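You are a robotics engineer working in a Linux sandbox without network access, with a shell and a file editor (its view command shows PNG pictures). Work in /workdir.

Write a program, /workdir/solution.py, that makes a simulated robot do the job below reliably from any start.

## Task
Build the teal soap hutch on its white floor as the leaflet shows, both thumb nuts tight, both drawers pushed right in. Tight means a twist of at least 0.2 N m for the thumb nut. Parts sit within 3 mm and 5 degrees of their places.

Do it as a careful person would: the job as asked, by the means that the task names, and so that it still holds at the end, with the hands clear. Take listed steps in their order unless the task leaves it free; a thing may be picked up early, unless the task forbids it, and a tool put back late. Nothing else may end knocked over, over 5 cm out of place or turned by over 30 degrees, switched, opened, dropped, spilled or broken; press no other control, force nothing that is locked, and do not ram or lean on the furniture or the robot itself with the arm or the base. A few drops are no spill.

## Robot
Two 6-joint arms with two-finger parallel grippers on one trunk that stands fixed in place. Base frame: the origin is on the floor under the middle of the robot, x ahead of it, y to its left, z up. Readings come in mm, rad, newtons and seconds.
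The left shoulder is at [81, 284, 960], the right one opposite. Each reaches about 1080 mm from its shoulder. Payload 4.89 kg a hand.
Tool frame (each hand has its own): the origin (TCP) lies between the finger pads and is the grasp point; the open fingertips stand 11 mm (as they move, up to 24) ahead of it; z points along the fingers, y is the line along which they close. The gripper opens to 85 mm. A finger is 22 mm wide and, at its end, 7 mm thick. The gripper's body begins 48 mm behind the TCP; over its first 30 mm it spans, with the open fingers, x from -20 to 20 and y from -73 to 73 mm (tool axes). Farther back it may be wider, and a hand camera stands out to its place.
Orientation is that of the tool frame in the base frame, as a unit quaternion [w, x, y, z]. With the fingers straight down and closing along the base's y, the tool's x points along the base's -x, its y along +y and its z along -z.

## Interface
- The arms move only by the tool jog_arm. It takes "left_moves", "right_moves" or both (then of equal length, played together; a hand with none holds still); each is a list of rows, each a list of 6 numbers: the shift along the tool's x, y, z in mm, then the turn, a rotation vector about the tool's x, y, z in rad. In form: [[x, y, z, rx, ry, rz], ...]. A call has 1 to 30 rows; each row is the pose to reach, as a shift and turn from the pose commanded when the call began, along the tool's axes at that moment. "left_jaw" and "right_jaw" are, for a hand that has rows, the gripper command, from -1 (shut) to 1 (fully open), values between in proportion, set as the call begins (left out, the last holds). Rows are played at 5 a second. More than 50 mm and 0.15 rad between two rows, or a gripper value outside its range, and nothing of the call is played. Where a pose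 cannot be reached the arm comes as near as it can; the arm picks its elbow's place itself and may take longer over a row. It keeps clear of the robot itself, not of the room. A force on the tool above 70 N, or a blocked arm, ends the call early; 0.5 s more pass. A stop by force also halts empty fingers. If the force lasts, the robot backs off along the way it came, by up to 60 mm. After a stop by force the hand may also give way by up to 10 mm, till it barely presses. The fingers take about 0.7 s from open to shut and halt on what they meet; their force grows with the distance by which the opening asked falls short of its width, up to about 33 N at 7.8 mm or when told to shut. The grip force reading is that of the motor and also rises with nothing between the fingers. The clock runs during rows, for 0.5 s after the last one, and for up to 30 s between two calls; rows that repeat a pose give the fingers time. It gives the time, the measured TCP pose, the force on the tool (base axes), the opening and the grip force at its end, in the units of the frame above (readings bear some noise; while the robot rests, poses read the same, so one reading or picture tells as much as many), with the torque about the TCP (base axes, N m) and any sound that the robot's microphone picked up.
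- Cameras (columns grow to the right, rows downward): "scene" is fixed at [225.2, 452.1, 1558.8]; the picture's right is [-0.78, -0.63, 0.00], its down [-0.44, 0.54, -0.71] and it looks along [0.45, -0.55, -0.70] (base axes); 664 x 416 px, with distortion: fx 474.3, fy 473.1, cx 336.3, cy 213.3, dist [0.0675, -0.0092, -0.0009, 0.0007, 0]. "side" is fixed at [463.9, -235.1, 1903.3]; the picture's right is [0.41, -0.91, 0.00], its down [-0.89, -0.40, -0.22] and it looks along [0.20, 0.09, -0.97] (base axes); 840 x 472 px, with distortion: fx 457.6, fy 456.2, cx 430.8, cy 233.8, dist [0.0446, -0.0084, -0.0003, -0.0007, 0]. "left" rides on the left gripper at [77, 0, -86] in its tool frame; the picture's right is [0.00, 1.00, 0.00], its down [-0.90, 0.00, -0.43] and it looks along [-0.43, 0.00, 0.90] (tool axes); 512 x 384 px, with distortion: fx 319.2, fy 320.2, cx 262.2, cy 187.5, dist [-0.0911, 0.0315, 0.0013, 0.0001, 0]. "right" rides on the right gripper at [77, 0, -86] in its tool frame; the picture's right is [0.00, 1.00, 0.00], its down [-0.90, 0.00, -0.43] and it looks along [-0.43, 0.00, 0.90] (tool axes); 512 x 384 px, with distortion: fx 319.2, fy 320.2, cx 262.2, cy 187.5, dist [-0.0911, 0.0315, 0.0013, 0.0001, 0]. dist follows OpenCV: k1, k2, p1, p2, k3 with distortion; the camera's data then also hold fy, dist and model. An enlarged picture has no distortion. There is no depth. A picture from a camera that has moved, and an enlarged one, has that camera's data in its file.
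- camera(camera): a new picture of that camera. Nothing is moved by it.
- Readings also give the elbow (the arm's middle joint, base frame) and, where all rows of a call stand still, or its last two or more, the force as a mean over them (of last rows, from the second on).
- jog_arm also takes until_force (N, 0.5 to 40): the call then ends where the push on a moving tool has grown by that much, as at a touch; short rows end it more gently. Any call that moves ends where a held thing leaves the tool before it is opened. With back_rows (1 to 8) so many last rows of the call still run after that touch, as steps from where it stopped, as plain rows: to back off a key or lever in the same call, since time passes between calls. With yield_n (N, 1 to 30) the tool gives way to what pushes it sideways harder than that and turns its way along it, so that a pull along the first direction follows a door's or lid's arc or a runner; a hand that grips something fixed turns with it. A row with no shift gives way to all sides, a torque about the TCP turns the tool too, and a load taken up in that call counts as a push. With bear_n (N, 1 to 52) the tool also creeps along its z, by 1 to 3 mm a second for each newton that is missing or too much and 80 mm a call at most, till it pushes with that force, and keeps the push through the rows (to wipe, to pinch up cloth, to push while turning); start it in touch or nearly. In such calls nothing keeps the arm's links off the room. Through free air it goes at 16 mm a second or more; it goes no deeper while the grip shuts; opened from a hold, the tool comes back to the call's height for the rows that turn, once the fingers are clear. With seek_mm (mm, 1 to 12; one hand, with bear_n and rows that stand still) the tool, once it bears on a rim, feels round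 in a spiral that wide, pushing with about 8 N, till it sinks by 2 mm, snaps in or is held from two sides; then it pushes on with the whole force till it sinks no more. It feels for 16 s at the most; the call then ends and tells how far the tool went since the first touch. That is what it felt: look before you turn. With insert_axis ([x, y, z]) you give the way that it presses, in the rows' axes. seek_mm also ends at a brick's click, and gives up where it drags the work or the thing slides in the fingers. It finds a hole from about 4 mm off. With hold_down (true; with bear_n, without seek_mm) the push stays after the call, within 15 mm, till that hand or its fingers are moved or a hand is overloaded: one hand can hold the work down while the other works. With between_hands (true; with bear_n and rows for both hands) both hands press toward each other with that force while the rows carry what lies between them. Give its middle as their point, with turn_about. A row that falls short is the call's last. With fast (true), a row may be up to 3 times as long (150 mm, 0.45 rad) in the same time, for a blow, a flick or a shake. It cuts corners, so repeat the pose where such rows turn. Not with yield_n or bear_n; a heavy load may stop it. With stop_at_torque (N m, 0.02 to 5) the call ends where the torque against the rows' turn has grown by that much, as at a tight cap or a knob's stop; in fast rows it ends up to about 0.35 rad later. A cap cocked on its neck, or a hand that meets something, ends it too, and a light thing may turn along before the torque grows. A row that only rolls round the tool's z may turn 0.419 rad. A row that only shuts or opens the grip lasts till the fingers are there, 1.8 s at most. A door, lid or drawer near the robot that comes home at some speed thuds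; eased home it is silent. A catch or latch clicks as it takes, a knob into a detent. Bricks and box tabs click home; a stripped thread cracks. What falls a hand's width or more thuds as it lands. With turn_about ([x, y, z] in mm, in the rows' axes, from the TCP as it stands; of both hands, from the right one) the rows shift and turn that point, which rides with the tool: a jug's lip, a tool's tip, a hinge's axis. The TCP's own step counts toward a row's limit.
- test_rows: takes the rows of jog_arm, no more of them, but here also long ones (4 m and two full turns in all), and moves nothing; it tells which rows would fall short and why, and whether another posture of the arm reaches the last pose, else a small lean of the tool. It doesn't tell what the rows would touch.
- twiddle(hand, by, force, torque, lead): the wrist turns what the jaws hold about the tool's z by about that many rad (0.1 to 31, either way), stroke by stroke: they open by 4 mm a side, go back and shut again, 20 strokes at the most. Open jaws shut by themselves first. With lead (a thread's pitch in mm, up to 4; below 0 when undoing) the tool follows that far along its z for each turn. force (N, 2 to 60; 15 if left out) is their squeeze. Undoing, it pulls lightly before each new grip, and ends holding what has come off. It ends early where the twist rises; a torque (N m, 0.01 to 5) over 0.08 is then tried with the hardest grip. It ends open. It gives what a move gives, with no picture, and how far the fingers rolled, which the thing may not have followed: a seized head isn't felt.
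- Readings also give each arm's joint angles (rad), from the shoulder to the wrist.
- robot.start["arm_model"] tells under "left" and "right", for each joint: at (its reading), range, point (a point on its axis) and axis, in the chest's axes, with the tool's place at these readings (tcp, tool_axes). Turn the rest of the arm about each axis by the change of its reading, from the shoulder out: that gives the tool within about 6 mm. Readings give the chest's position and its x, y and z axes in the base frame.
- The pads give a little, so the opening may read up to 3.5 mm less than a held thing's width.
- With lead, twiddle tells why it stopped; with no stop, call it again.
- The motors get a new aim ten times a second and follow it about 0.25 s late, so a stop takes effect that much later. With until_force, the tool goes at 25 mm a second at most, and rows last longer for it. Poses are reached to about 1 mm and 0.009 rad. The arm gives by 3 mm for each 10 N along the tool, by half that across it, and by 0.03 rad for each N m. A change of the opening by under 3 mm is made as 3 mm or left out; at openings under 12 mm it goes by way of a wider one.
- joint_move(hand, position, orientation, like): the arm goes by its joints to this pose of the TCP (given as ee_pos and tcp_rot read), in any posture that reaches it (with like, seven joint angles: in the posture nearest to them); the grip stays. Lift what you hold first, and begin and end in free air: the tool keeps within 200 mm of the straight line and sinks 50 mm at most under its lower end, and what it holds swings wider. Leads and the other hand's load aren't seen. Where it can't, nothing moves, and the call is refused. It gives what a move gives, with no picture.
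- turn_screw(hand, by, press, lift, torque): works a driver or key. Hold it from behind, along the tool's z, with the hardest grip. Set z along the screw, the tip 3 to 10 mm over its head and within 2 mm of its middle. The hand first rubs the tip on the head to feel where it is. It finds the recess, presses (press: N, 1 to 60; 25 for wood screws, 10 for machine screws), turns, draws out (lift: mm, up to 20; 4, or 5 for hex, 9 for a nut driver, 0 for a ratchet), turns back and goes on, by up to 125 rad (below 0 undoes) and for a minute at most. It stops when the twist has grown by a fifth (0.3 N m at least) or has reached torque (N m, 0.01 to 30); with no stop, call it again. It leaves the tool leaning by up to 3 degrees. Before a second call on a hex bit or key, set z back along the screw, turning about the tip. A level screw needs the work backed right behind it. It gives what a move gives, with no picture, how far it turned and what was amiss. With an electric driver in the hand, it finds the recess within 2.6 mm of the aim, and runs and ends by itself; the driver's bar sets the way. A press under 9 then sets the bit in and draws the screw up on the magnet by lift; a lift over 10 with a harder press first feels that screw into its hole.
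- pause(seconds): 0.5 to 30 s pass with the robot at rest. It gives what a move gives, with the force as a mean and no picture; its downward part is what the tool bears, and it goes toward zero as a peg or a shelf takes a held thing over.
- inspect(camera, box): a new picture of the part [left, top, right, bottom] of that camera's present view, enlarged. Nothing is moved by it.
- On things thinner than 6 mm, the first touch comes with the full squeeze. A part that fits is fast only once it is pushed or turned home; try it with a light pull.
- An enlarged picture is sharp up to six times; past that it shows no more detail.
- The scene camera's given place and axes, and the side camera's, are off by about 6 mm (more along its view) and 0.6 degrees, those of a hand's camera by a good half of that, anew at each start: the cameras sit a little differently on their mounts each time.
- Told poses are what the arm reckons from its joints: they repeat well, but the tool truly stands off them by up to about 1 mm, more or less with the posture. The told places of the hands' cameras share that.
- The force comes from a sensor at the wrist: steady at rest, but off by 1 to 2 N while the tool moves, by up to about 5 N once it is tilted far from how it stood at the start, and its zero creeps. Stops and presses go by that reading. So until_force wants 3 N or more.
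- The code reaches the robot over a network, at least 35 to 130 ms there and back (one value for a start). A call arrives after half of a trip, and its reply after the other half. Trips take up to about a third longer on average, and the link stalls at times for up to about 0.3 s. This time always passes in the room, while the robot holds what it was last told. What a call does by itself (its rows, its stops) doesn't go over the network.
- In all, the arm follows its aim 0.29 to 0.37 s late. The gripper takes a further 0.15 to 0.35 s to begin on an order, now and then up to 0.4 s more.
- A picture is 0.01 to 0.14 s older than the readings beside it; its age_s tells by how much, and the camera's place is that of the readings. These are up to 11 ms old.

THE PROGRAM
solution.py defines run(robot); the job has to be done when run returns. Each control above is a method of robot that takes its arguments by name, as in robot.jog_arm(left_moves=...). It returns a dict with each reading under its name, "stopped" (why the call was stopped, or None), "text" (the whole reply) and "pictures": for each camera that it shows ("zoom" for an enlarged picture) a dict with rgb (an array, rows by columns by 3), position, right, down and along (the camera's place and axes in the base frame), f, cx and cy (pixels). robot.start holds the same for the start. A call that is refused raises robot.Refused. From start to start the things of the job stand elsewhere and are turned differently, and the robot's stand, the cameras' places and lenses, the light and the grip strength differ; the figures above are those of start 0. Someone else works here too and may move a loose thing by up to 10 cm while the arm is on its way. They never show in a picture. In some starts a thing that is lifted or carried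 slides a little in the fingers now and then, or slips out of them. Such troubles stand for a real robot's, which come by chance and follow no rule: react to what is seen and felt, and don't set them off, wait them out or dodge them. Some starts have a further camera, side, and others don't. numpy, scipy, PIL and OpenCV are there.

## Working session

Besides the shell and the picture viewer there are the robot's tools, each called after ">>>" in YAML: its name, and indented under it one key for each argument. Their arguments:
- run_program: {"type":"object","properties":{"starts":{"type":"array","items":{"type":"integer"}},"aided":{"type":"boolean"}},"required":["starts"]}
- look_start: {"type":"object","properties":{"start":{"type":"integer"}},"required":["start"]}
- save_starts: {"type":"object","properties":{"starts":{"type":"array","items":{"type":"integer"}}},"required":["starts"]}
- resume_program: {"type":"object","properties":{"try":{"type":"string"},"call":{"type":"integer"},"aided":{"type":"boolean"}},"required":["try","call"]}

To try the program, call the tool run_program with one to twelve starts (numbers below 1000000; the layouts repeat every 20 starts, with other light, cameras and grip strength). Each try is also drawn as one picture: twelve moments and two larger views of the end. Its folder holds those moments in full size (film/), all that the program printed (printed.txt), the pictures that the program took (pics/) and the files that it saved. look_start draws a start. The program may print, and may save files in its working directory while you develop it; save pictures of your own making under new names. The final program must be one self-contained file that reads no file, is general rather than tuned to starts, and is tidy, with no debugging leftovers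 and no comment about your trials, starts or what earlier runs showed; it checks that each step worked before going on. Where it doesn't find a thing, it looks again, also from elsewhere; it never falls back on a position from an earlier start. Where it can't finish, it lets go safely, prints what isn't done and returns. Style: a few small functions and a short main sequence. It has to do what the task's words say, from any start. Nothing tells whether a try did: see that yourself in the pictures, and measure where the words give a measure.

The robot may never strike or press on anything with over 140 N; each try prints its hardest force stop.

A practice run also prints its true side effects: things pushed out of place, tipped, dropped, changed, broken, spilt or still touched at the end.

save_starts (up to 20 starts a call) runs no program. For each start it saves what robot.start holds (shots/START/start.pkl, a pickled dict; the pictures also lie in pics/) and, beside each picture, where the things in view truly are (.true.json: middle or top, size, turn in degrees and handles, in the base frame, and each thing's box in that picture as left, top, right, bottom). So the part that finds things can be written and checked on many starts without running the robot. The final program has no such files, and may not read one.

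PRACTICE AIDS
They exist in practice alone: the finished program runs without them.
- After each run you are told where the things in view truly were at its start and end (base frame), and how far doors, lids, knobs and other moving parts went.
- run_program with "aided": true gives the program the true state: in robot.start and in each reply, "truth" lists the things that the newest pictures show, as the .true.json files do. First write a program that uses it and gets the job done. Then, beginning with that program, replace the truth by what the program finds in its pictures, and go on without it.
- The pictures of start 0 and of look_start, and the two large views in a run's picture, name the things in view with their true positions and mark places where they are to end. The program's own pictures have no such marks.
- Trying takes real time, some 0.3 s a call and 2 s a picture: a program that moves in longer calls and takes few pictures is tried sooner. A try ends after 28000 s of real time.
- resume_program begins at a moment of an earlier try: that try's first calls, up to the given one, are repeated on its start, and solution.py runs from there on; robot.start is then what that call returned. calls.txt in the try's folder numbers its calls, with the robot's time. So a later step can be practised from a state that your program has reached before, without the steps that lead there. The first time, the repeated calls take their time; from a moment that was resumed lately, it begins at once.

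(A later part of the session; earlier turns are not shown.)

```bash
cd /workdir; cat src/b_see.py src/b2_search.py
```

```text
# ---------------------------------------------------------------- fitting shapes to pictures

LAB = {"bench": (42, 10, 16), "white": (72, 1, 4), "teal": (55, -30, -3), "wood": (50, 14, 30),
       "brass": (42, 5, 42), "steel": (42, 0, 2), "dark": (12, 2, 3)}
BEVEL = 0.6  # the radius to which the parts' edges are rounded


class Picture:
    """An undistorted picture; its pose has the columns right, down, along and position."""

    def __init__(self, data, mount):
        self.f, self.centre = data["f"], np.array([data["cx"], data["cy"]])
        self.pose = shift(*data["position"])
        axes = np.array([data["right"], data["down"], data["along"]]).T
        self.pose[:3, :3] = Rotation.from_matrix(axes).as_matrix()
        self.pose = self.pose @ mount
        rgb = cv2.GaussianBlur(data["rgb"].astype(np.float32) / 255, (0, 0), 0.7)
        self.lab = cv2.cvtColor(rgb, cv2.COLOR_RGB2Lab)
        self.size = np.array(self.lab.shape[1::-1])
        self.hands, self.fresh = [], np.ones(self.lab.shape[:2], bool)

    def project(self, points):
        """Pixels and depths of points of the base frame."""
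        local = placed(inv(self.pose), points)
        return local[..., :2] / np.maximum(local[..., 2:], 1) * self.f + self.centre, local[..., 2]

    def compare(self, earlier):
        """Marks as fresh only the pixels near those that differ from an earlier picture from the same place."""
        pixels = np.dstack(np.indices(self.fresh.shape)[::-1])
        points = placed(self.pose, 600 * np.insert((pixels - self.centre) / self.f, 2, 1, axis=2))
        old = cv2.remap(earlier.lab, np.float32(earlier.project(points)[0]), None, cv2.INTER_LINEAR, borderMode=cv2.BORDER_REPLICATE)
        new, old = (np.dstack([60 * np.log(lab[..., 0] + 16), 100 * lab[..., 1:] / (lab[..., :1] + 16)]) for lab in (self.lab, old))
        new, square = new - np.median(new - old, axis=(0, 1)), np.ones((3, 3))
        change = np.linalg.norm(new - new.clip(cv2.erode(old, square), cv2.dilate(old, square)), axis=2)
        self.fresh = cv2.dilate(np.uint8(cv2.blur(change, (3, 3)) > 5), square) > 0


def render(picture, things):
    """The nearness (one over depth), look and colour that each pixel ought to have."""
    near = np.zeros(picture.size[::-1], np.float32)
    index = np.zeros(near.shape, np.int32)
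    looks, colours = [hash(("bench", 0, 0, 2))], [LAB["bench"]]
    for thing in things + picture.hands:
        view = inv(picture.pose) @ thing.pose
        for corners, normal, colour, rounded in thing.faces:
            local, facing = placed(view, corners), view[:3, :3] @ normal
            if facing @ local[0] >= 0 or local[:, 2].min() < 8:
                continue
            pixels = local[:, :2] / local[:, 2:] * picture.f + picture.centre
            low = np.maximum(pixels.min(0).astype(int), 0)
            high = np.minimum(pixels.max(0).astype(int) + 2, picture.size)
            if (high <= low).any():
                continue
            inside = np.zeros((high - low)[::-1], np.uint8)
            cv2.fillPoly(inside, [np.round((pixels - low) * 16).astype(np.int32)], 1, shift=4)
            u, v = ((np.arange(low[k], high[k]) - picture.centre[k]) / picture.f for k in (0, 1))
            nearness = (facing[0] * u + facing[1] * v[:, None] + facing[2]) / (facing @ local[0])
            nearness = nearness.clip(1 / local[:, 2].max(), 1 / local[:, 2].min())
            window = np.s_[low[1]:high[1], low[0]:high[0]]
            front = (inside > 0) & (nearness > near[window])
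            near[window][front], index[window][front] = nearness[front], len(looks)
            way = () if rounded else np.round(2 * thing.pose[:3, :3] @ normal).astype(int).tolist()
            looks.append(hash((colour, *way)))
            colours.append(LAB[colour])
    return cv2.erode(near, np.ones((3, 3))), np.array(looks)[index], np.array(colours, np.float32)[index]


def outline(picture, thing, rendering):
    """Points on the edges of a thing that the picture ought to show.

    Gives the points, their pixels, the direction across the edge, the colour step to expect
    in that direction, and whether the edge stands apart from others.
    """
    a, b = placed(thing.pose, thing.edges[:, 0]), placed(thing.pose, thing.edges[:, 1])
    normals = thing.edges[:, 2:] @ thing.pose[:3, :3].T
    front = np.einsum("eki,ei->ek", normals, picture.pose[:3, 3] - a) > 0
    sharp = (normals[:, 0] * normals[:, 1]).sum(1) < 0.8
    corner = normals.sum(1)
    rim = unit(np.cross(b - a, a - picture.pose[:3, 3]))
    rim = np.where(front.all(1)[:, None], unit(corner), rim * np.sign((rim * corner).sum(1))[:, None])
    a, b = (end + BEVEL * sharp[:, None] * (rim - corner) for end in (a, b))
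    (from_pixel, from_depth), (to_pixel, to_depth) = picture.project(a), picture.project(b)
    shown = ((front.sum(1) == 1) | (front.all(1) & sharp)) & (np.minimum(from_depth, to_depth) > 20)
    counts = np.ceil(np.linalg.norm(to_pixel - from_pixel, axis=1) / 4).clip(1, 300).astype(int) * shown
    edge = np.repeat(np.arange(len(a)), counts)
    along = (np.arange(len(edge)) - (np.cumsum(counts) - counts)[edge] + 0.5) / counts[edge]
    points = a[edge] + along[:, None] * (b - a)[edge]
    pixels, depth = picture.project(points)
    across = unit(to_pixel - from_pixel)[edge, ::-1] * [1, -1]
    near, look, colour = rendering

    def beside(image, offset):
        u, v = np.round(pixels + offset * across).clip(0, picture.size - 1).astype(int).T
        return image[v, u]

    keep = ((pixels > 5) & (pixels < picture.size - 6)).all(1) & (beside(near, 0) * (depth - 2) < 1)
    keep &= beside(look, -1.6) != beside(look, 1.6)
    alone = (beside(look, -4) == beside(look, -1.6)) & (beside(look, 4) == beside(look, 1.6))
    step = beside(colour, 1.6) - beside(colour, -1.6)
    return points[keep], pixels[keep], across[keep], step[keep], alone[keep]


def contrast(picture, pixels, across, step, reach):
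    """How strong an edge of the expected sense is at each pixel from -reach to reach across."""
    line = pixels[:, None] + np.arange(-reach - 1, reach + 2)[:, None] * across[:, None]
    aside = 1.2 * across[:, None, ::-1] * [1, -1]
    lab = sum(cv2.remap(picture.lab, (line + k * aside).astype(np.float32), None, cv2.INTER_LINEAR,
                        borderMode=cv2.BORDER_REPLICATE) for k in (-1, 0, 1)) / 3
    slope = (lab[:, 2:] - lab[:, :-2]) / 2
    sense = np.einsum("npi,ni->np", unit(slope), unit(step * [0.5, 1, 1]))
    return np.linalg.norm(slope, axis=2) * np.where(step.any(1)[:, None], (1 + 2 * sense).clip(0, 1), 1)


def leverage(picture, points, across, pose):
    """How far each point moves across its edge, in pixels, for a small step of pose."""
    local = placed(inv(picture.pose), points)
    inward = -(across * local[:, :2]).sum(1) / local[:, 2]
    pull = np.c_[across, inward] * picture.f / local[:, 2:] @ picture.pose[:3, :3].T @ pose[:3, :3]
    return np.c_[pull, np.cross(placed(inv(pose), points), pull)]


def best_step(strength, rows, spread, expected):
    """The step, within about its spread, that lays the most points on edges."""
    if len(rows) < 10:
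        return np.zeros(6)
    strength = cv2.GaussianBlur((strength / (strength + 3)).astype(np.float32), (7, 1), 1.2)
    strength[:, [0, -1]] = strength.mean()
    reach, random = strength.shape[1] // 2, np.random.default_rng(0)
    best, some = np.zeros((1, 6)), np.arange(len(rows))[::len(rows) // 400 + 1]
    for scale in (1.0, 0.4, 0.2, 0.1):
        steps = np.r_[best, best[random.integers(len(best), size=2000)] + random.normal(size=(2000, 6)) * spread * scale]
        at = np.round(steps @ rows[some].T + expected[some] + reach).astype(int).clip(0, 2 * reach)
        score = strength[some, at].mean(1) - 0.003 * ((steps / spread) ** 2).sum(1)
        best = steps[np.argsort(-score)[:20]]
    return best[0]


def nearest_peaks(strength, expected, width):
    """For each point the offset of the edge near the expected one, and how much it counts."""
    before, here, after = strength[:, :-2], strength[:, 1:-1], strength[:, 2:]
    offset = np.arange(here.shape[1]) - here.shape[1] // 2
    offset = offset + (0.5 * (before - after) / np.minimum(before + after - 2 * here, -1e-6)).clip(-1, 1)
    peak = (here >= before) & (here > after)
    weight = peak * here ** 2 / (here ** 2 + 2) * np.exp(-0.5 * ((offset - expected[:, None]) / width) ** 2)
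    pick = np.arange(len(weight)), weight.argmax(1)
    return offset[pick], weight[pick]


def edge_samples(pictures, scene, things, movers, reach):
    """For each point on the things' outlines: how the movers and the mount shift it, the contrast
    across it, how far to trust it, and the numbers of its thing and its picture."""
    samples = []
    for picture in pictures:
        rendering = render(picture, things + [thing for thing in scene if thing not in things])
        for k, thing in enumerate(things):
            points, pixels, across, step, alone = outline(picture, thing, rendering)
            if len(points):
                rows = np.zeros((len(points), len(movers) + 1, 6))
                rows[:, -1] = rows[:, movers.index(picture)] = -leverage(picture, points, across, picture.pose)
                if thing in movers:
                    rows[:, k] = leverage(picture, points, across, thing.pose)
                samples.append((rows.reshape(len(points), -1), contrast(picture, pixels, across, step, reach),
                                np.where(alone, 0.3, 0.04), np.full(len(points), k), np.full(len(points), movers.index(picture))))
    return [np.concatenate(column) for column in zip(*samples)]


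def fit(pictures, scene, spreads, anchors=(), wobble=(1e-3, 1e-6), mount=(1e-3, 1e-6)):
    """Moves things, each by about its spread at most, till their edges lie on those in the pictures.

    Anchors are things that stay. Each picture may be off by wobble (mm, rad), and all of them
    together by mount. Gives the share of its edges that each thing was found to have, and the
    correction of the mount.
    """
    things, movers = [*spreads, *anchors], [*spreads, *pictures]
    spread = np.concatenate([*spreads.values(), *[np.repeat(wobble, 3)] * len(pictures), np.repeat(mount, 3)])
    moved = np.zeros(len(spread))
    for reach, widths in ((30, (3, 2, 1.5)), (8, (2.5, 1.5, 1, 1)), (4, (1.2, 1, 0.8, 0.8))):
        samples = edge_samples(pictures, scene, things, movers, reach)
        if not samples:
            return dict.fromkeys(things, 0.0), SAME
        rows, strength, trust, owner, source = samples
        expected = np.zeros(len(rows))
        for k in reversed(range(len(movers) if reach > 10 else 0)):
            block, mine = np.s_[6 * k:6 * k + 6], (owner == k) & (k < len(spreads))
            mine |= (source == k) & ((owner >= len(spreads)) | (mount[0] > 1))
            room = spread[block] + spread[-6:] * (k >= len(spreads))
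            expected += rows[:, block] @ best_step(strength[mine], rows[mine, block], room, expected[mine])
        for width in widths:
            offset, weight = nearest_peaks(strength, expected, width)
            weighted = rows.T * (weight * trust)
            step = np.linalg.solve(weighted @ rows + np.diag(spread ** -2.0), weighted @ offset - moved / spread ** 2)
            expected = rows @ step
        moved += step
        for k, mover in enumerate(movers):
            mover.pose = mover.pose @ twist(step[6 * k:6 * k + 6] + step[-6:] * (mover in pictures))
    found = {thing: share(rows[owner == k, 6 * k:6 * k + 3], weight[owner == k] > 0.2) for k, thing in enumerate(things[:len(spreads)])}
    return found, twist(moved[-6:])


def share(pulls, found):
    """The share of edge points that were found; it is less if those that fix one direction are missing."""
    ways, slack = unit(pulls), 6 * np.eye(3)
    worst = eigh(ways[found].T @ ways[found] + slack, ways.T @ ways + slack, eigvals_only=True)[0]
    plain = found.sum() / (len(found) + 5)
    return np.sqrt(plain * min(plain, worst))


def hue(lab):
    """Which of a few plain colours each pixel is nearest to, however brightly it is lit."""
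    plain = np.array([LAB[colour] for colour in ("bench", "white", "teal", "brass")], float)
    return cdist(*(c[:, 1:] / (c[:, :1] + 16) for c in (lab, plain))).argmin(1)


def colour_share(pictures, thing, scene):
    """The share of a thing's pixels that have the colour they ought to."""
    others, right = [t for t in scene if t is not thing], []
    for picture in pictures:
        near, _, colour = render(picture, others + [thing])
        mine = near > render(picture, others)[0]
        right += list(hue(picture.lab[mine]) == hue(colour[mine]))
    return sum(right) / (len(right) + 5)


def fresh_share(pictures, thing):
    """The share of a thing's points at which the pictures have changed."""
    fresh = []
    for picture in pictures:
        pixels = np.round(picture.project(thing.points())[0]).astype(int)
        u, v = pixels[((pixels >= 0) & (pixels < picture.size)).all(1)].T
        fresh += list(picture.fresh[v, u])
    return sum(fresh) / (len(fresh) + 1)


def likeness(pictures, thing, scene, spread, anchors=(), wobble=(1e-3, 1e-6)):
    """Fits a copy of the thing to the pictures; gives how well it fits, from 0 to 1, and its pose."""
    ghost, views = thing.at(thing.pose), [copy.copy(picture) for picture in pictures]
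    edges = fit(views, scene, {ghost: spread}, anchors, wobble)[0][ghost]
    return edges * (0.4 + 0.6 * colour_share(views, ghost, scene)), ghost.pose

# ---------------------------------------------------------------- searching the bench

CELL = 4.0
AREA_LOW, AREA_CELLS = np.array([440.0, -1020.0]), np.array([200, 430])


class Survey:
    """The colour slopes that several pictures agree on, in level planes over the bench.

    What the known things hide is left out, and so are their own edges and what has not changed.
    """

    def __init__(self, pictures, known):
        self.pictures, self.planes, self.sources = pictures, {}, []
        for picture in pictures:
            near, look, _ = render(picture, known)
            near[(look != np.roll(look, 1, 0)) | (look != np.roll(look, 1, 1))] = 1
            near[cv2.dilate(np.uint8(picture.fresh), np.ones((13, 13))) == 0] = 1
            lab = cv2.GaussianBlur(picture.lab, (0, 0), picture.f / 330) * np.float32([0.5, 1, 1])
            self.sources.append(np.dstack([lab, cv2.dilate(near, np.ones((3, 3)))]))

    def plane(self, height):
        level = round(height / 5)
        if level not in self.planes:
            xs, ys = np.meshgrid(*(AREA_LOW[k] + CELL * np.arange(AREA_CELLS[k]) for k in (0, 1)), indexing="ij")
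            total, count = 0, 0
            for picture, source in zip(self.pictures, self.sources):
                pixels, depth = picture.project(np.dstack([xs, ys, np.full_like(xs, 5 * level)]))
                view = cv2.remap(source, pixels.astype(np.float32), None, cv2.INTER_LINEAR, borderValue=(0, 0, 0, 1))
                seen = cv2.erode(np.uint8(view[..., 3] * np.maximum(depth - 8, 10) < 1), np.ones((3, 3)))
                slope = np.dstack(np.gradient(view[..., :3], axis=(0, 1))).transpose(2, 0, 1)
                total, count = total + seen * slope / (np.linalg.norm(slope, axis=0) + 3), count + seen
            self.planes[level] = np.float32(total / (count + 1.0))
        return self.planes[level]

    def match(self, thing, pose):
        """For every cell of the bench, how well the thing would fit there, lying as in pose."""
        eye = shift(-300, 0, pose[2, 3] + 470) @ turn(Y, 147) @ turn(Z, -90)
        model = Picture(dict(f=400, cx=160, cy=160, rgb=np.zeros((320, 320, 3)), position=eye[:3, 3],
                             right=eye[:3, 0], down=eye[:3, 1], along=eye[:3, 2]), SAME)
        ghost = thing.at(pose)
        points, _, across, step, _ = outline(model, ghost, render(model, [ghost]))
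        way = unit(leverage(model, points, across, SAME)[:, :2])
        weights = np.float32(way[:, :, None] * unit(step * [0.5, 1, 1])[:, None]).reshape(-1, 6)
        chosen = np.flatnonzero(step.any(1))
        chosen, inner = chosen[::len(chosen) // 90 + 1], AREA_CELLS - 90
        score = np.zeros(inner, np.float32)
        for k in chosen:
            i, j = np.round(points[k, :2] / CELL).astype(int).clip(-45, 45) + 45
            score += np.einsum("c,cij->ij", weights[k], self.plane(points[k, 2])[:, i:i + inner[0], j:j + inner[1]])
        return score / max(len(chosen), 1)

    def guesses(self, thing, lies):
        """The likeliest poses of a thing, out of all places and the given ways to lie."""
        lies, scores = np.array(lies), np.array([self.match(thing, lie) for lie in lies])
        for _ in range(400):
            k, i, j = np.unravel_index(scores.argmax(), scores.shape)
            yield shift(*(AREA_LOW + CELL * (np.array([i, j]) + 45))) @ lies[k]
            alike = (np.abs(lies - lies[k]) < [0.55, 0.55, 0.55, 12]).all((1, 2))
            scores[alike, max(i - 5, 0):i + 6, max(j - 5, 0):j + 7] = -1


def stain(picture, colours, known):
    """Gives, for points, 1 where the picture shows one of the colours and nothing known accounts for it,
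    -1 where it shows another, and 0 where it can't tell."""
    near, _, expected = render(picture, known)
    shown, expected = (hue(lab.reshape(-1, 3)).reshape(near.shape) for lab in (picture.lab, expected))
    mine = np.isin(shown, hue(np.array([LAB[colour] for colour in colours]))) & (picture.lab[..., 0] > 18)
    votes = cv2.GaussianBlur(np.where(mine, shown != expected, -1).astype(np.float32), (0, 0), 2)
    votes[[0, -1]] = votes[:, [0, -1]] = 0

    def vote(points):
        pixels, depth = picture.project(points)
        u, v = np.moveaxis(pixels.clip(0, picture.size - 1).astype(int), -1, 0)
        return np.where(points[..., 2] < BENCH - 4, -2, votes[v, u] * (near[v, u] * (depth - 10) < 1)).mean(-1)
    return vote


def tumbled(pictures, thing, known, bounds):
    """The poses, turned anyhow, in which a large thing covers the most of its colours that is not accounted for."""
    random, middle, size = np.random.default_rng(0), thing.dots.mean(0), np.ptp(thing.dots, axis=0)
    dots = (random.choice(thing.dots, 150) - middle) * np.sqrt(random.uniform(0.3, 1.1, (150, 1)))
    votes = {picture: stain(picture, {face[2] for face in thing.faces} & {"white", "teal"}, known) for picture in pictures}

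    def cover(places, axes):
        points = dots @ axes.swapaxes(-1, -2) + places[..., None, :]
        sights = (np.einsum("...i,...ij->...j", unit(places - picture.pose[:3, 3]), axes) for picture in pictures)
        return sum(vote(points) * (np.abs(sight) @ (1 / size)) for vote, sight in zip(votes.values(), sights))

    places = random.uniform(*bounds, (30000, 3))
    axes = Rotation.random(len(places), random).as_matrix()
    keep = np.argsort(-cover(places, axes))[:300]
    places, axes = places[keep], axes[keep]
    for scale in np.geomspace(1, 0.04, 25):
        steps = random.normal(size=(len(places), 30, 6)) * scale * (np.arange(30) > 0)[:, None]
        places = places[:, None] + 40 * steps[..., :3]
        axes = Rotation.from_rotvec(0.6 * steps[..., 3:].reshape(-1, 3)).as_matrix().reshape(-1, 30, 3, 3) @ axes[:, None]
        covers = cover(places, axes)
        keep = np.argsort(-covers.max(1))[:round(60 + 240 * scale)]
        places, axes = (tried[keep, covers[keep].argmax(1)] for tried in (places, axes))
    poses = []
    for place, rotation in zip(places, Rotation.from_matrix(axes).as_rotvec()):
        pose = twist(np.r_[place, rotation]) @ shift(*-middle)
        if all(max(apart(pose, other)) > 20 for other in poses):
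            poses.append(pose)
    return poses
```

```bash
cd /workdir; cat src/c_arm.py src/d_plan.py
```

```text
# ---------------------------------------------------------------- the arms

UPPER_ARM, FOREARM, WRIST_OFFSET, WRIST_LINK, WRIST_TO_TCP = 425, 392, 134, 100, 242
WIDE = 85.0


@functools.lru_cache
def gripper(opening):
    return Thing("gripper", hand_shape(opening))


class Arm:
    """One arm with its gripper and camera.

    Its posture is told by six numbers: the bearing, radius and height of the wrist, seen from
    the shoulder, and the pitch, lean and roll of the tool.
    """

    def __init__(self, cell, name, side):
        self.cell, self.name, self.side = cell, name, side
        self.shoulder = shift(*cell.reading["chest position"]) @ shift(60, 420 * side)
        self.lens = Picture(cell.reading["pictures"][name], SAME)
        self.camera, self.mount = inv(self.pose) @ self.lens.pose, SAME
        self.aim, self.load, self.grip = self.pose, None, None
        self.rest = shift(430, 470 * side, BENCH + 420) @ fingers_down(0, 10)

    def read(self, what):
        return np.array(self.cell.reading[f"{self.name}_{what}"], float)

    @property
    def pose(self):
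        pose = shift(*self.read("ee_pos"))
        pose[:3, :3] = Rotation.from_quat(np.roll(self.read("tcp_rot"), -1)).as_matrix()
        return pose

    @property
    def opening(self):
        return float(self.read("opening").clip(0, WIDE))

    @property
    def other(self):
        return next(arm for arm in self.cell.arms if arm is not self)

    def posture(self, pose):
        x, y, z = placed(inv(self.shoulder) @ pose, -WRIST_TO_TCP * Z)
        radius = np.sqrt(max(x * x + y * y - WRIST_OFFSET ** 2, 1))
        bearing = np.degrees(np.arctan2(y, x) + self.side * np.arctan2(WRIST_OFFSET, radius))
        axes = turn(Z, -bearing) @ pose @ turn(Y, 180)
        angles = np.arctan2(axes[0, 2], axes[2, 2]), np.arcsin(-axes[1, 2].clip(-1, 1)), np.arctan2(axes[1, 0], axes[1, 1])
        return np.r_[bearing, radius - WRIST_LINK * np.cos(angles[0]), z + WRIST_LINK * np.sin(angles[0]), np.degrees(angles)]

    def chain(self, posture):
        """The tool's pose in a posture, and balls (centre and radius) that fill out the arm."""
        bearing, radius, height, pitch, lean, roll = posture
        plane, across = self.shoulder @ turn(Z, bearing), -self.side * WRIST_OFFSET
        link = plane @ shift(radius, across, height) @ turn(Y, pitch)
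        hand = link @ shift(WRIST_LINK) @ turn(X, lean) @ turn(Z, roll) @ turn(Y, 180) @ shift(z=WRIST_TO_TCP)
        span = np.hypot(radius, height)
        rise = np.arctan2(height, radius) + np.arccos(min((span ** 2 + UPPER_ARM ** 2 - FOREARM ** 2) / (2 * span * UPPER_ARM), 1))
        elbow, wrist = UPPER_ARM * np.array([np.cos(rise), 0, np.sin(rise)]), np.array([radius, 0, height])
        centres = np.vstack([placed(plane, np.linspace(0.4 * elbow, elbow, 5) + across * Y), placed(plane, np.linspace(elbow, wrist, 8)),
                             placed(plane, np.linspace(wrist - 0.15 * across * Y, wrist + 0.7 * across * Y, 4)),
                             placed(link, np.outer((-20, 25, 70), X)),
                             placed(hand, np.outer((-265, -220, -175, -130), Z))])
        return hand, np.c_[centres, np.full(len(centres), 50)]

    def spare(self, pose):
        """About how many mm the arm has to spare in this pose; below 0 it is out of reach."""
        bearing, radius, height, pitch, lean, roll = self.posture(pose)
        return min(UPPER_ARM + FOREARM - np.hypot(radius, height), radius - 220, placed(pose, -WRIST_TO_TCP * Z)[0] - 200,
                   6 * (173.5 - abs(roll)), 6 * (72 - abs(lean)), 6 * (70 - abs(pitch + 20)), 6 * (80 - abs(bearing)))

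    def balls(self, pose):
        hand = [(0, 0, -10, 45), (0, 35, -70, 45), (0, -35, -70, 45), (70, 0, -98, 35)]
        return np.vstack([self.chain(self.posture(pose))[1], [(*placed(pose, ball[:3]), ball[3]) for ball in hand]])

    def gaps(self, pose, opening, things, load=None, balls=None):
        """The room that the arm and its load, at this pose, leave to the bench, to things and to balls."""
        dots = [placed(pose, gripper(round(opening)).dots)]
        dots += [load.at(pose @ inv(self.grip)).points()] if load else []
        body = np.vstack([np.insert(np.vstack(dots), 3, 0, axis=1), self.chain(self.posture(pose))[1]])
        low, high = body[:, :3] - body[:, 3:], body[:, :3] + body[:, 3:]
        gaps = [low[:, 2].min() - BENCH]
        for thing in things:
            corners = placed(thing.pose, thing.corners)
            close = body[((low < corners.max(0) + 50) & (high > corners.min(0) - 50)).all(1)]
            gaps.append((thing.distance(close[:, :3]) - close[:, 3]).min() if len(close) else np.inf)
        if balls is not None:
            gaps.append((cdist(body[:, :3], balls[:, :3]) - body[:, 3:] - balls[:, 3]).min() - 65)
        return np.array(gaps)

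    def call(self, control, **options):
        reading = self.cell.reading
        try:
            reading.update(getattr(self.cell.robot, control)(**options))
        except self.cell.robot.Refused as refusal:
            raise Trouble(f"the {self.name} arm refused: {refusal}")
        for arm in self.cell.arms:
            if arm.load and arm.opening < 2:
                part, arm.load, self.aim = arm.load, None, self.pose
                raise Trouble(f"the {part.name} slipped out of the fingers")
            if arm.load:
                arm.load.pose = arm.pose @ inv(arm.grip)
        return reading["stopped"] or ("out of reach" if "out of reach" in reading["text"] else None)

    def play(self, poses, opening=None, **options):
        """Moves the tool through the poses, one a row; gives why it was stopped, if it was."""
        if opening is not None:
            options[f"{self.name}_jaw"] = float(np.clip(2 * opening / WIDE - 1, -1, 1))
        for k in range(0, len(poses), 30):
            rows = [step_between(self.aim, pose).tolist() for pose in poses[k:k + 30]]
            stopped = self.call("jog_arm", **{f"{self.name}_moves": rows}, **options)
            self.aim = self.pose if stopped or "bear_n" in options else self.aim @ twist(rows[-1])
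            if stopped:
                return stopped
        return None

    def slide(self, goal, stride=25.0, **options):
        """Moves the tool in a straight line, by stride a row."""
        step = step_between(self.aim, goal)
        count = int(max(np.linalg.norm(step[:3]), np.linalg.norm(step[3:]) * 300) / stride) + 1
        return self.play([self.aim @ twist(step * k / count) for k in range(1, count + 1)], **options)

    def sync(self):
        """In free air the tool stands near its aim; this keeps the aim as reckoned from drifting."""
        self.aim = self.aim @ twist(0.3 * step_between(self.aim, self.pose))

    def jaws(self, opening):
        self.play([self.aim] * 3, opening)

    def route(self, goal):
        """Rows that lead to the goal, over and in front of what is in the way, or None."""
        ends = np.array([self.posture(self.aim), self.posture(goal)])
        things, balls = self.cell.obstacles(self.load), self.other.balls(self.other.pose)
        needed = np.minimum(self.gaps(self.aim, self.opening, things, self.load, balls) - 0.5, 2)
        best, least = None, np.inf
        for up, back in sorted(itertools.product((0, 50, 110, 180, 260), (0, 90, 190)), key=sum):
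            cost = (up + back) / 300
            if cost >= least:
                break
            vias = ends + [0, -back, up, 0, 0, 0]
            vias[:, 1] = np.minimum(vias[:, 1], np.sqrt(np.maximum((UPPER_ARM + FOREARM - 12) ** 2 - vias[:, 2] ** 2, 0)))
            poses = self.rows_through([ends[0], *vias, ends[1]] if cost else ends)
            for pose in poses[:-1]:
                gaps = self.gaps(pose, self.opening, things, self.load, balls)
                cost += np.exp(1.5 - gaps / (11 if self.load else 7)).sum() if (gaps > needed).all() else np.inf
                if cost >= least:
                    break
            else:
                best, least = poses, cost
        return best

    def rows_through(self, postures):
        poses = []
        for a, b in zip(postures, postures[1:]):
            marks = [self.chain(posture)[0] for posture in np.linspace(a, b, 9)]
            longest = max(max(np.array(apart(*pair)) / (36, 6.5)) for pair in zip(marks, marks[1:]))
            poses += [self.chain(posture)[0] for posture in np.linspace(a, b, int(8 * longest) + 2)[1:]]
        return poses

    def travel(self, goal, opening=None):
        """Takes the tool through free air to the goal; the other arm makes room if it has to."""
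        poses = self.route(goal)
        stopped = self.play(poses + [goal], opening) if poses else "no free way"
        if stopped in ("no free way", "out of reach") and not self.other.load and self.other.park():
            return self.travel(goal, opening)
        if not stopped and apart(self.pose, goal)[0] > 4:
            self.aim = self.pose
            stopped = self.slide(goal, 5)
        if stopped:
            raise Trouble(f"the {self.name} arm did not get there: {stopped}")
        self.sync()

    def park(self):
        """Takes the arm out of the way; tells whether it had to move."""
        if apart(self.pose, self.rest)[0] < 20 or not self.route(self.rest):
            return False
        self.travel(self.rest, WIDE)
        return True

    def snap(self, points=None, detail=1.0):
        """A picture by this hand's camera, enlarged to show the points; at detail 1, a mm fills about 4 pixels at most."""
        low, high = np.zeros(2), self.lens.size
        if points is not None:
            self.lens.pose = self.pose @ self.camera
            pixels, depth = self.lens.project(points)
            pixels = pixels.clip(0, high)
            half = np.maximum(np.ptp(pixels, axis=0) / 2 + 10, high * np.clip(42 / detail / depth.mean(), 1 / 12, 1))
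            middle = (pixels.min(0) + pixels.max(0)) / 2
            low, high = np.maximum(middle - half, 0), np.minimum(middle + half, high)
        reply = self.cell.robot.inspect(camera=self.name, box=[int(v) for v in (*low, *high)])
        picture = Picture(reply["pictures"]["zoom"], self.mount)
        picture.hands = [gripper(round(arm.opening)).at(arm.pose) for arm in self.cell.arms]
        return picture

    def eye_pose(self, target, yaw, pitch, distance):
        """The tool's pose from which the camera sees the target a little off the fingers."""
        sight = self.camera @ turn(X, 5)
        pose = fingers_down(yaw, pitch - np.degrees(np.arccos(sight[2, 2])))
        return shift(*(target - placed(pose @ sight, distance * Z))) @ pose

    def watch(self, points, way, distance=420.0, keep_off=()):
        """Takes the camera to where it has a free view of the points, from about the given way."""
        target, options = points.mean(0), []
        balls = np.vstack([self.other.balls(pose) for pose in (self.other.pose, *keep_off)])
        for yaw, pitch, far in itertools.product(range(-135, 136, 15), (15, 30, 42, 54, 66), (1, 1.3, 1.7, 2.2)):
            pose = self.eye_pose(target, yaw, pitch, far * distance)
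            if self.spare(pose) > 25:
                eye = (pose @ self.camera)[:3, 3]
                rays = np.linspace(points, eye, 20)[2:]
                hidden = (cdist(rays.reshape(-1, 3), balls[:, :3]) < balls[:, 3]).any(1).reshape(len(rays), -1)
                for thing in self.cell.things:
                    hidden |= (thing.distance(rays.reshape(-1, 3)) < 0).reshape(hidden.shape)
                cost = 1 - unit(target - eye) @ unit(way) + 0.3 * far + hidden.any(0).mean()
                options.append((cost + apart(self.pose, pose)[0] / 4000, len(options), pose))
        for _, _, pose in sorted(options):
            if self.gaps(pose, WIDE, self.cell.obstacles(), balls=balls).min() > 25 and self.route(pose):
                return self.travel(pose, WIDE)
        raise Trouble(f"the {self.name} camera finds no view")


class Cell:
    """The robot, the things that it has seen, and fences round what else it must keep clear of."""

    def __init__(self, robot):
        self.robot, self.reading = robot, dict(robot.start)
        self.arms = [Arm(self, "left", 1), Arm(self, "right", -1)]
        self.floor = Thing("floor", floor_shape())
        self.things, self.hutch, self.fences, self.span = [], [self.floor], [], (AREA_LOW, AREA_LOW + CELL * AREA_CELLS)
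        self.unseen = [Thing("unseen", [box("bench", (550, 1200), both(2000), (0, 200))], shift(z=BENCH))]
        self.shots, self.first_shots = {arm: [] for arm in self.arms}, {}

    def others(self, but):
        return [thing for thing in self.things if thing is not but]

    def obstacles(self, but=None):
        return self.others(but) + self.fences + self.unseen


# ---------------------------------------------------------------- choosing a hand and a grip

STAND_OFF = 70.0
SEATED = 4.0  # how far off its place a seated part may seem to be, at its worst point
READY = shift(-15, 0, 28)  # leaves room for a part that has slid down in the fingers
Plan = collections.namedtuple("Plan", "cost arm grip take goal way")


def wider(grip):
    return min(grip.width + 14, WIDE)


def offset(part, pose):
    """How far the part lies from a pose, at its worst point."""
    return min(np.linalg.norm(part.points() - part.at(pose @ alike).points(), axis=1).max() for alike in part.alike)


def strain(arm, poses, near, opening, things):
    """What it costs to go through poses at the edge of the reach, and through near close to things."""
    spare = np.array([arm.spare(pose) for pose in poses])
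    if spare.min() < 4:
        return np.inf
    gaps = np.concatenate([arm.gaps(pose, opening, things) for pose in near])
    return np.exp(2 - spare / 14).sum() + np.exp(0.5 - gaps / 4).sum() if gaps.min() > 0.5 else np.inf


def way_out(part):
    """The moves that lift a part clear; a tall one that has fallen is first stood up on its foot."""
    up = part.pose[:3, 2]
    angle = np.degrees(np.arccos(min(up[2], 1))) * part.tall
    turns = [turn_at(part.pose[:3, 3], unit(np.cross(up, Z)), angle * k) for k in np.linspace(0, 1, round(angle / 10) + 1)]
    return turns[1:] + [shift(z=45 if part.tall else 30) @ turns[-1]]


def best_take(cell, arm, part, grip):
    """The least strain of taking the part, and the turn that leaves it alike to do it with."""
    options = []
    for alike in part.alike:
        pose = part.pose @ alike @ grip.pose
        near = [pose, pose @ shift(z=-30), pose @ shift(z=-STAND_OFF)]
        lifted = [move @ pose for move in way_out(part.at(part.pose @ alike))]
        options.append((strain(arm, near + lifted, near + lifted[:-1], wider(grip), cell.obstacles()), alike))
    return min(options, key=lambda option: option[0])


def best_way(cell, arm, part, grip, goal, turns):
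    """The easiest way to the goal, in the base frame, for a part in this grip and turned by one of the turns."""
    options = []
    for alike, way in itertools.product(turns, goal.ways(grip)):
        held, after = ([goal.pose @ pose @ alike for pose in poses] for poses in (way.held, way.after))
        near = [pose @ grip.pose for pose in held + after]
        near.append(near[-1] @ shift(z=-40))
        cost = way.cost + strain(arm, near + [READY @ near[0]], near, wider(grip), cell.obstacles(part))
        options.append(Way(cost, held, after, alike))
    return min(options, key=lambda way: way.cost)


def choose(cell, part, goal, most=np.inf):
    """The easiest plan to take a part from where it lies to the goal, or None."""
    best = Plan(most, None, None, None, None, None)
    for grip, arm in itertools.product(sorted(part.grips, key=lambda grip: grip.cost), cell.arms):
        cost, take = best_take(cell, arm, part, grip) if grip.cost < best.cost else (np.inf, None)
        if grip.cost + cost < best.cost:
            way = best_way(cell, arm, part, grip, goal, [alike for alike in part.alike if alike[2, 2] > 0])
            best = min(best, Plan(grip.cost + cost + way.cost, arm, grip, take, goal, way), key=lambda plan: plan.cost)
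    return best if best.arm else None


@contextlib.contextmanager
def imagined(poses):
    """Thinks of things as lying elsewhere for a while."""
    real = {thing: thing.pose for thing in poses}
    for thing, pose in poses.items():
        thing.pose = pose
    yield
    for thing, pose in real.items():
        thing.pose = pose


def spots(cell, part, rest):
    """Free places on the bench for a part to rest, those near it and square to the hutch first."""
    options = []
    for x, y, angle in itertools.product(range(-300, 201, 10), range(-300, 301, 10), (0, 15, -15, 45, -45, 90, -90, 180)):
        pose = shift(part.pose[0, 3] + x, part.pose[1, 3] + y, BENCH) @ turn(Z, angle) @ rest
        points = part.at(pose).points()
        if (cell.span[0] < points[:, :2]).all() and (points[:, :2] < cell.span[1]).all():
            options.append((np.hypot(x + 35, y) + (abs(angle) + apart(part.pose, pose)[1]) / 2, len(options), pose, points))
    margin = 7 if part.size > 50 else 35
    for _, _, pose, points in sorted(options):
        if all(thing.distance(points).min() > margin for thing in cell.obstacles(part)):
            yield Goal(pose, (), from_above(15), set_down)


def detour(cell, part, built=()):
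    """A plan to lay the part at a place from which it can be built in, once these others are, or else righted."""
    for rest in part.rests:
        for spot in itertools.islice(spots(cell, part, rest), 40):
            with imagined({part: spot.pose, **{other: other.home.pose for other in built}}):
                onward = choose(cell, part, part.home, 40)
            plan = (onward or rest[2, 2] > part.pose[2, 2] + 0.5) and choose(cell, part, spot, RARE + 14)
            if plan:
                return plan
    raise Failure(f"no hand gets at the {part.name}")


def way_home(cell, part):
    """The next plan that gets the part nearer to its place, or None once it is there."""
    if offset(part, part.home.pose) < SEATED:
        return None
    return choose(cell, part, part.home) or detour(cell, part)


def way_aside(cell, part, built):
    """A plan to move a part that these others would bar the way to, once they are built in, or else None."""
    with imagined({other: other.home.pose for other in built}):
        free = choose(cell, part, part.home, 40)
    return None if free else detour(cell, part, built)


def way_back(cell, plan, part, origin):
    """A plan to put a held part back where it was taken from."""
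    goal = Goal(origin, (), from_above(45 if part.tall else 25), set_down)
    return plan._replace(goal=goal, way=best_way(cell, plan.arm, part, plan.grip._replace(pose=plan.arm.grip), goal, [SAME]))
```

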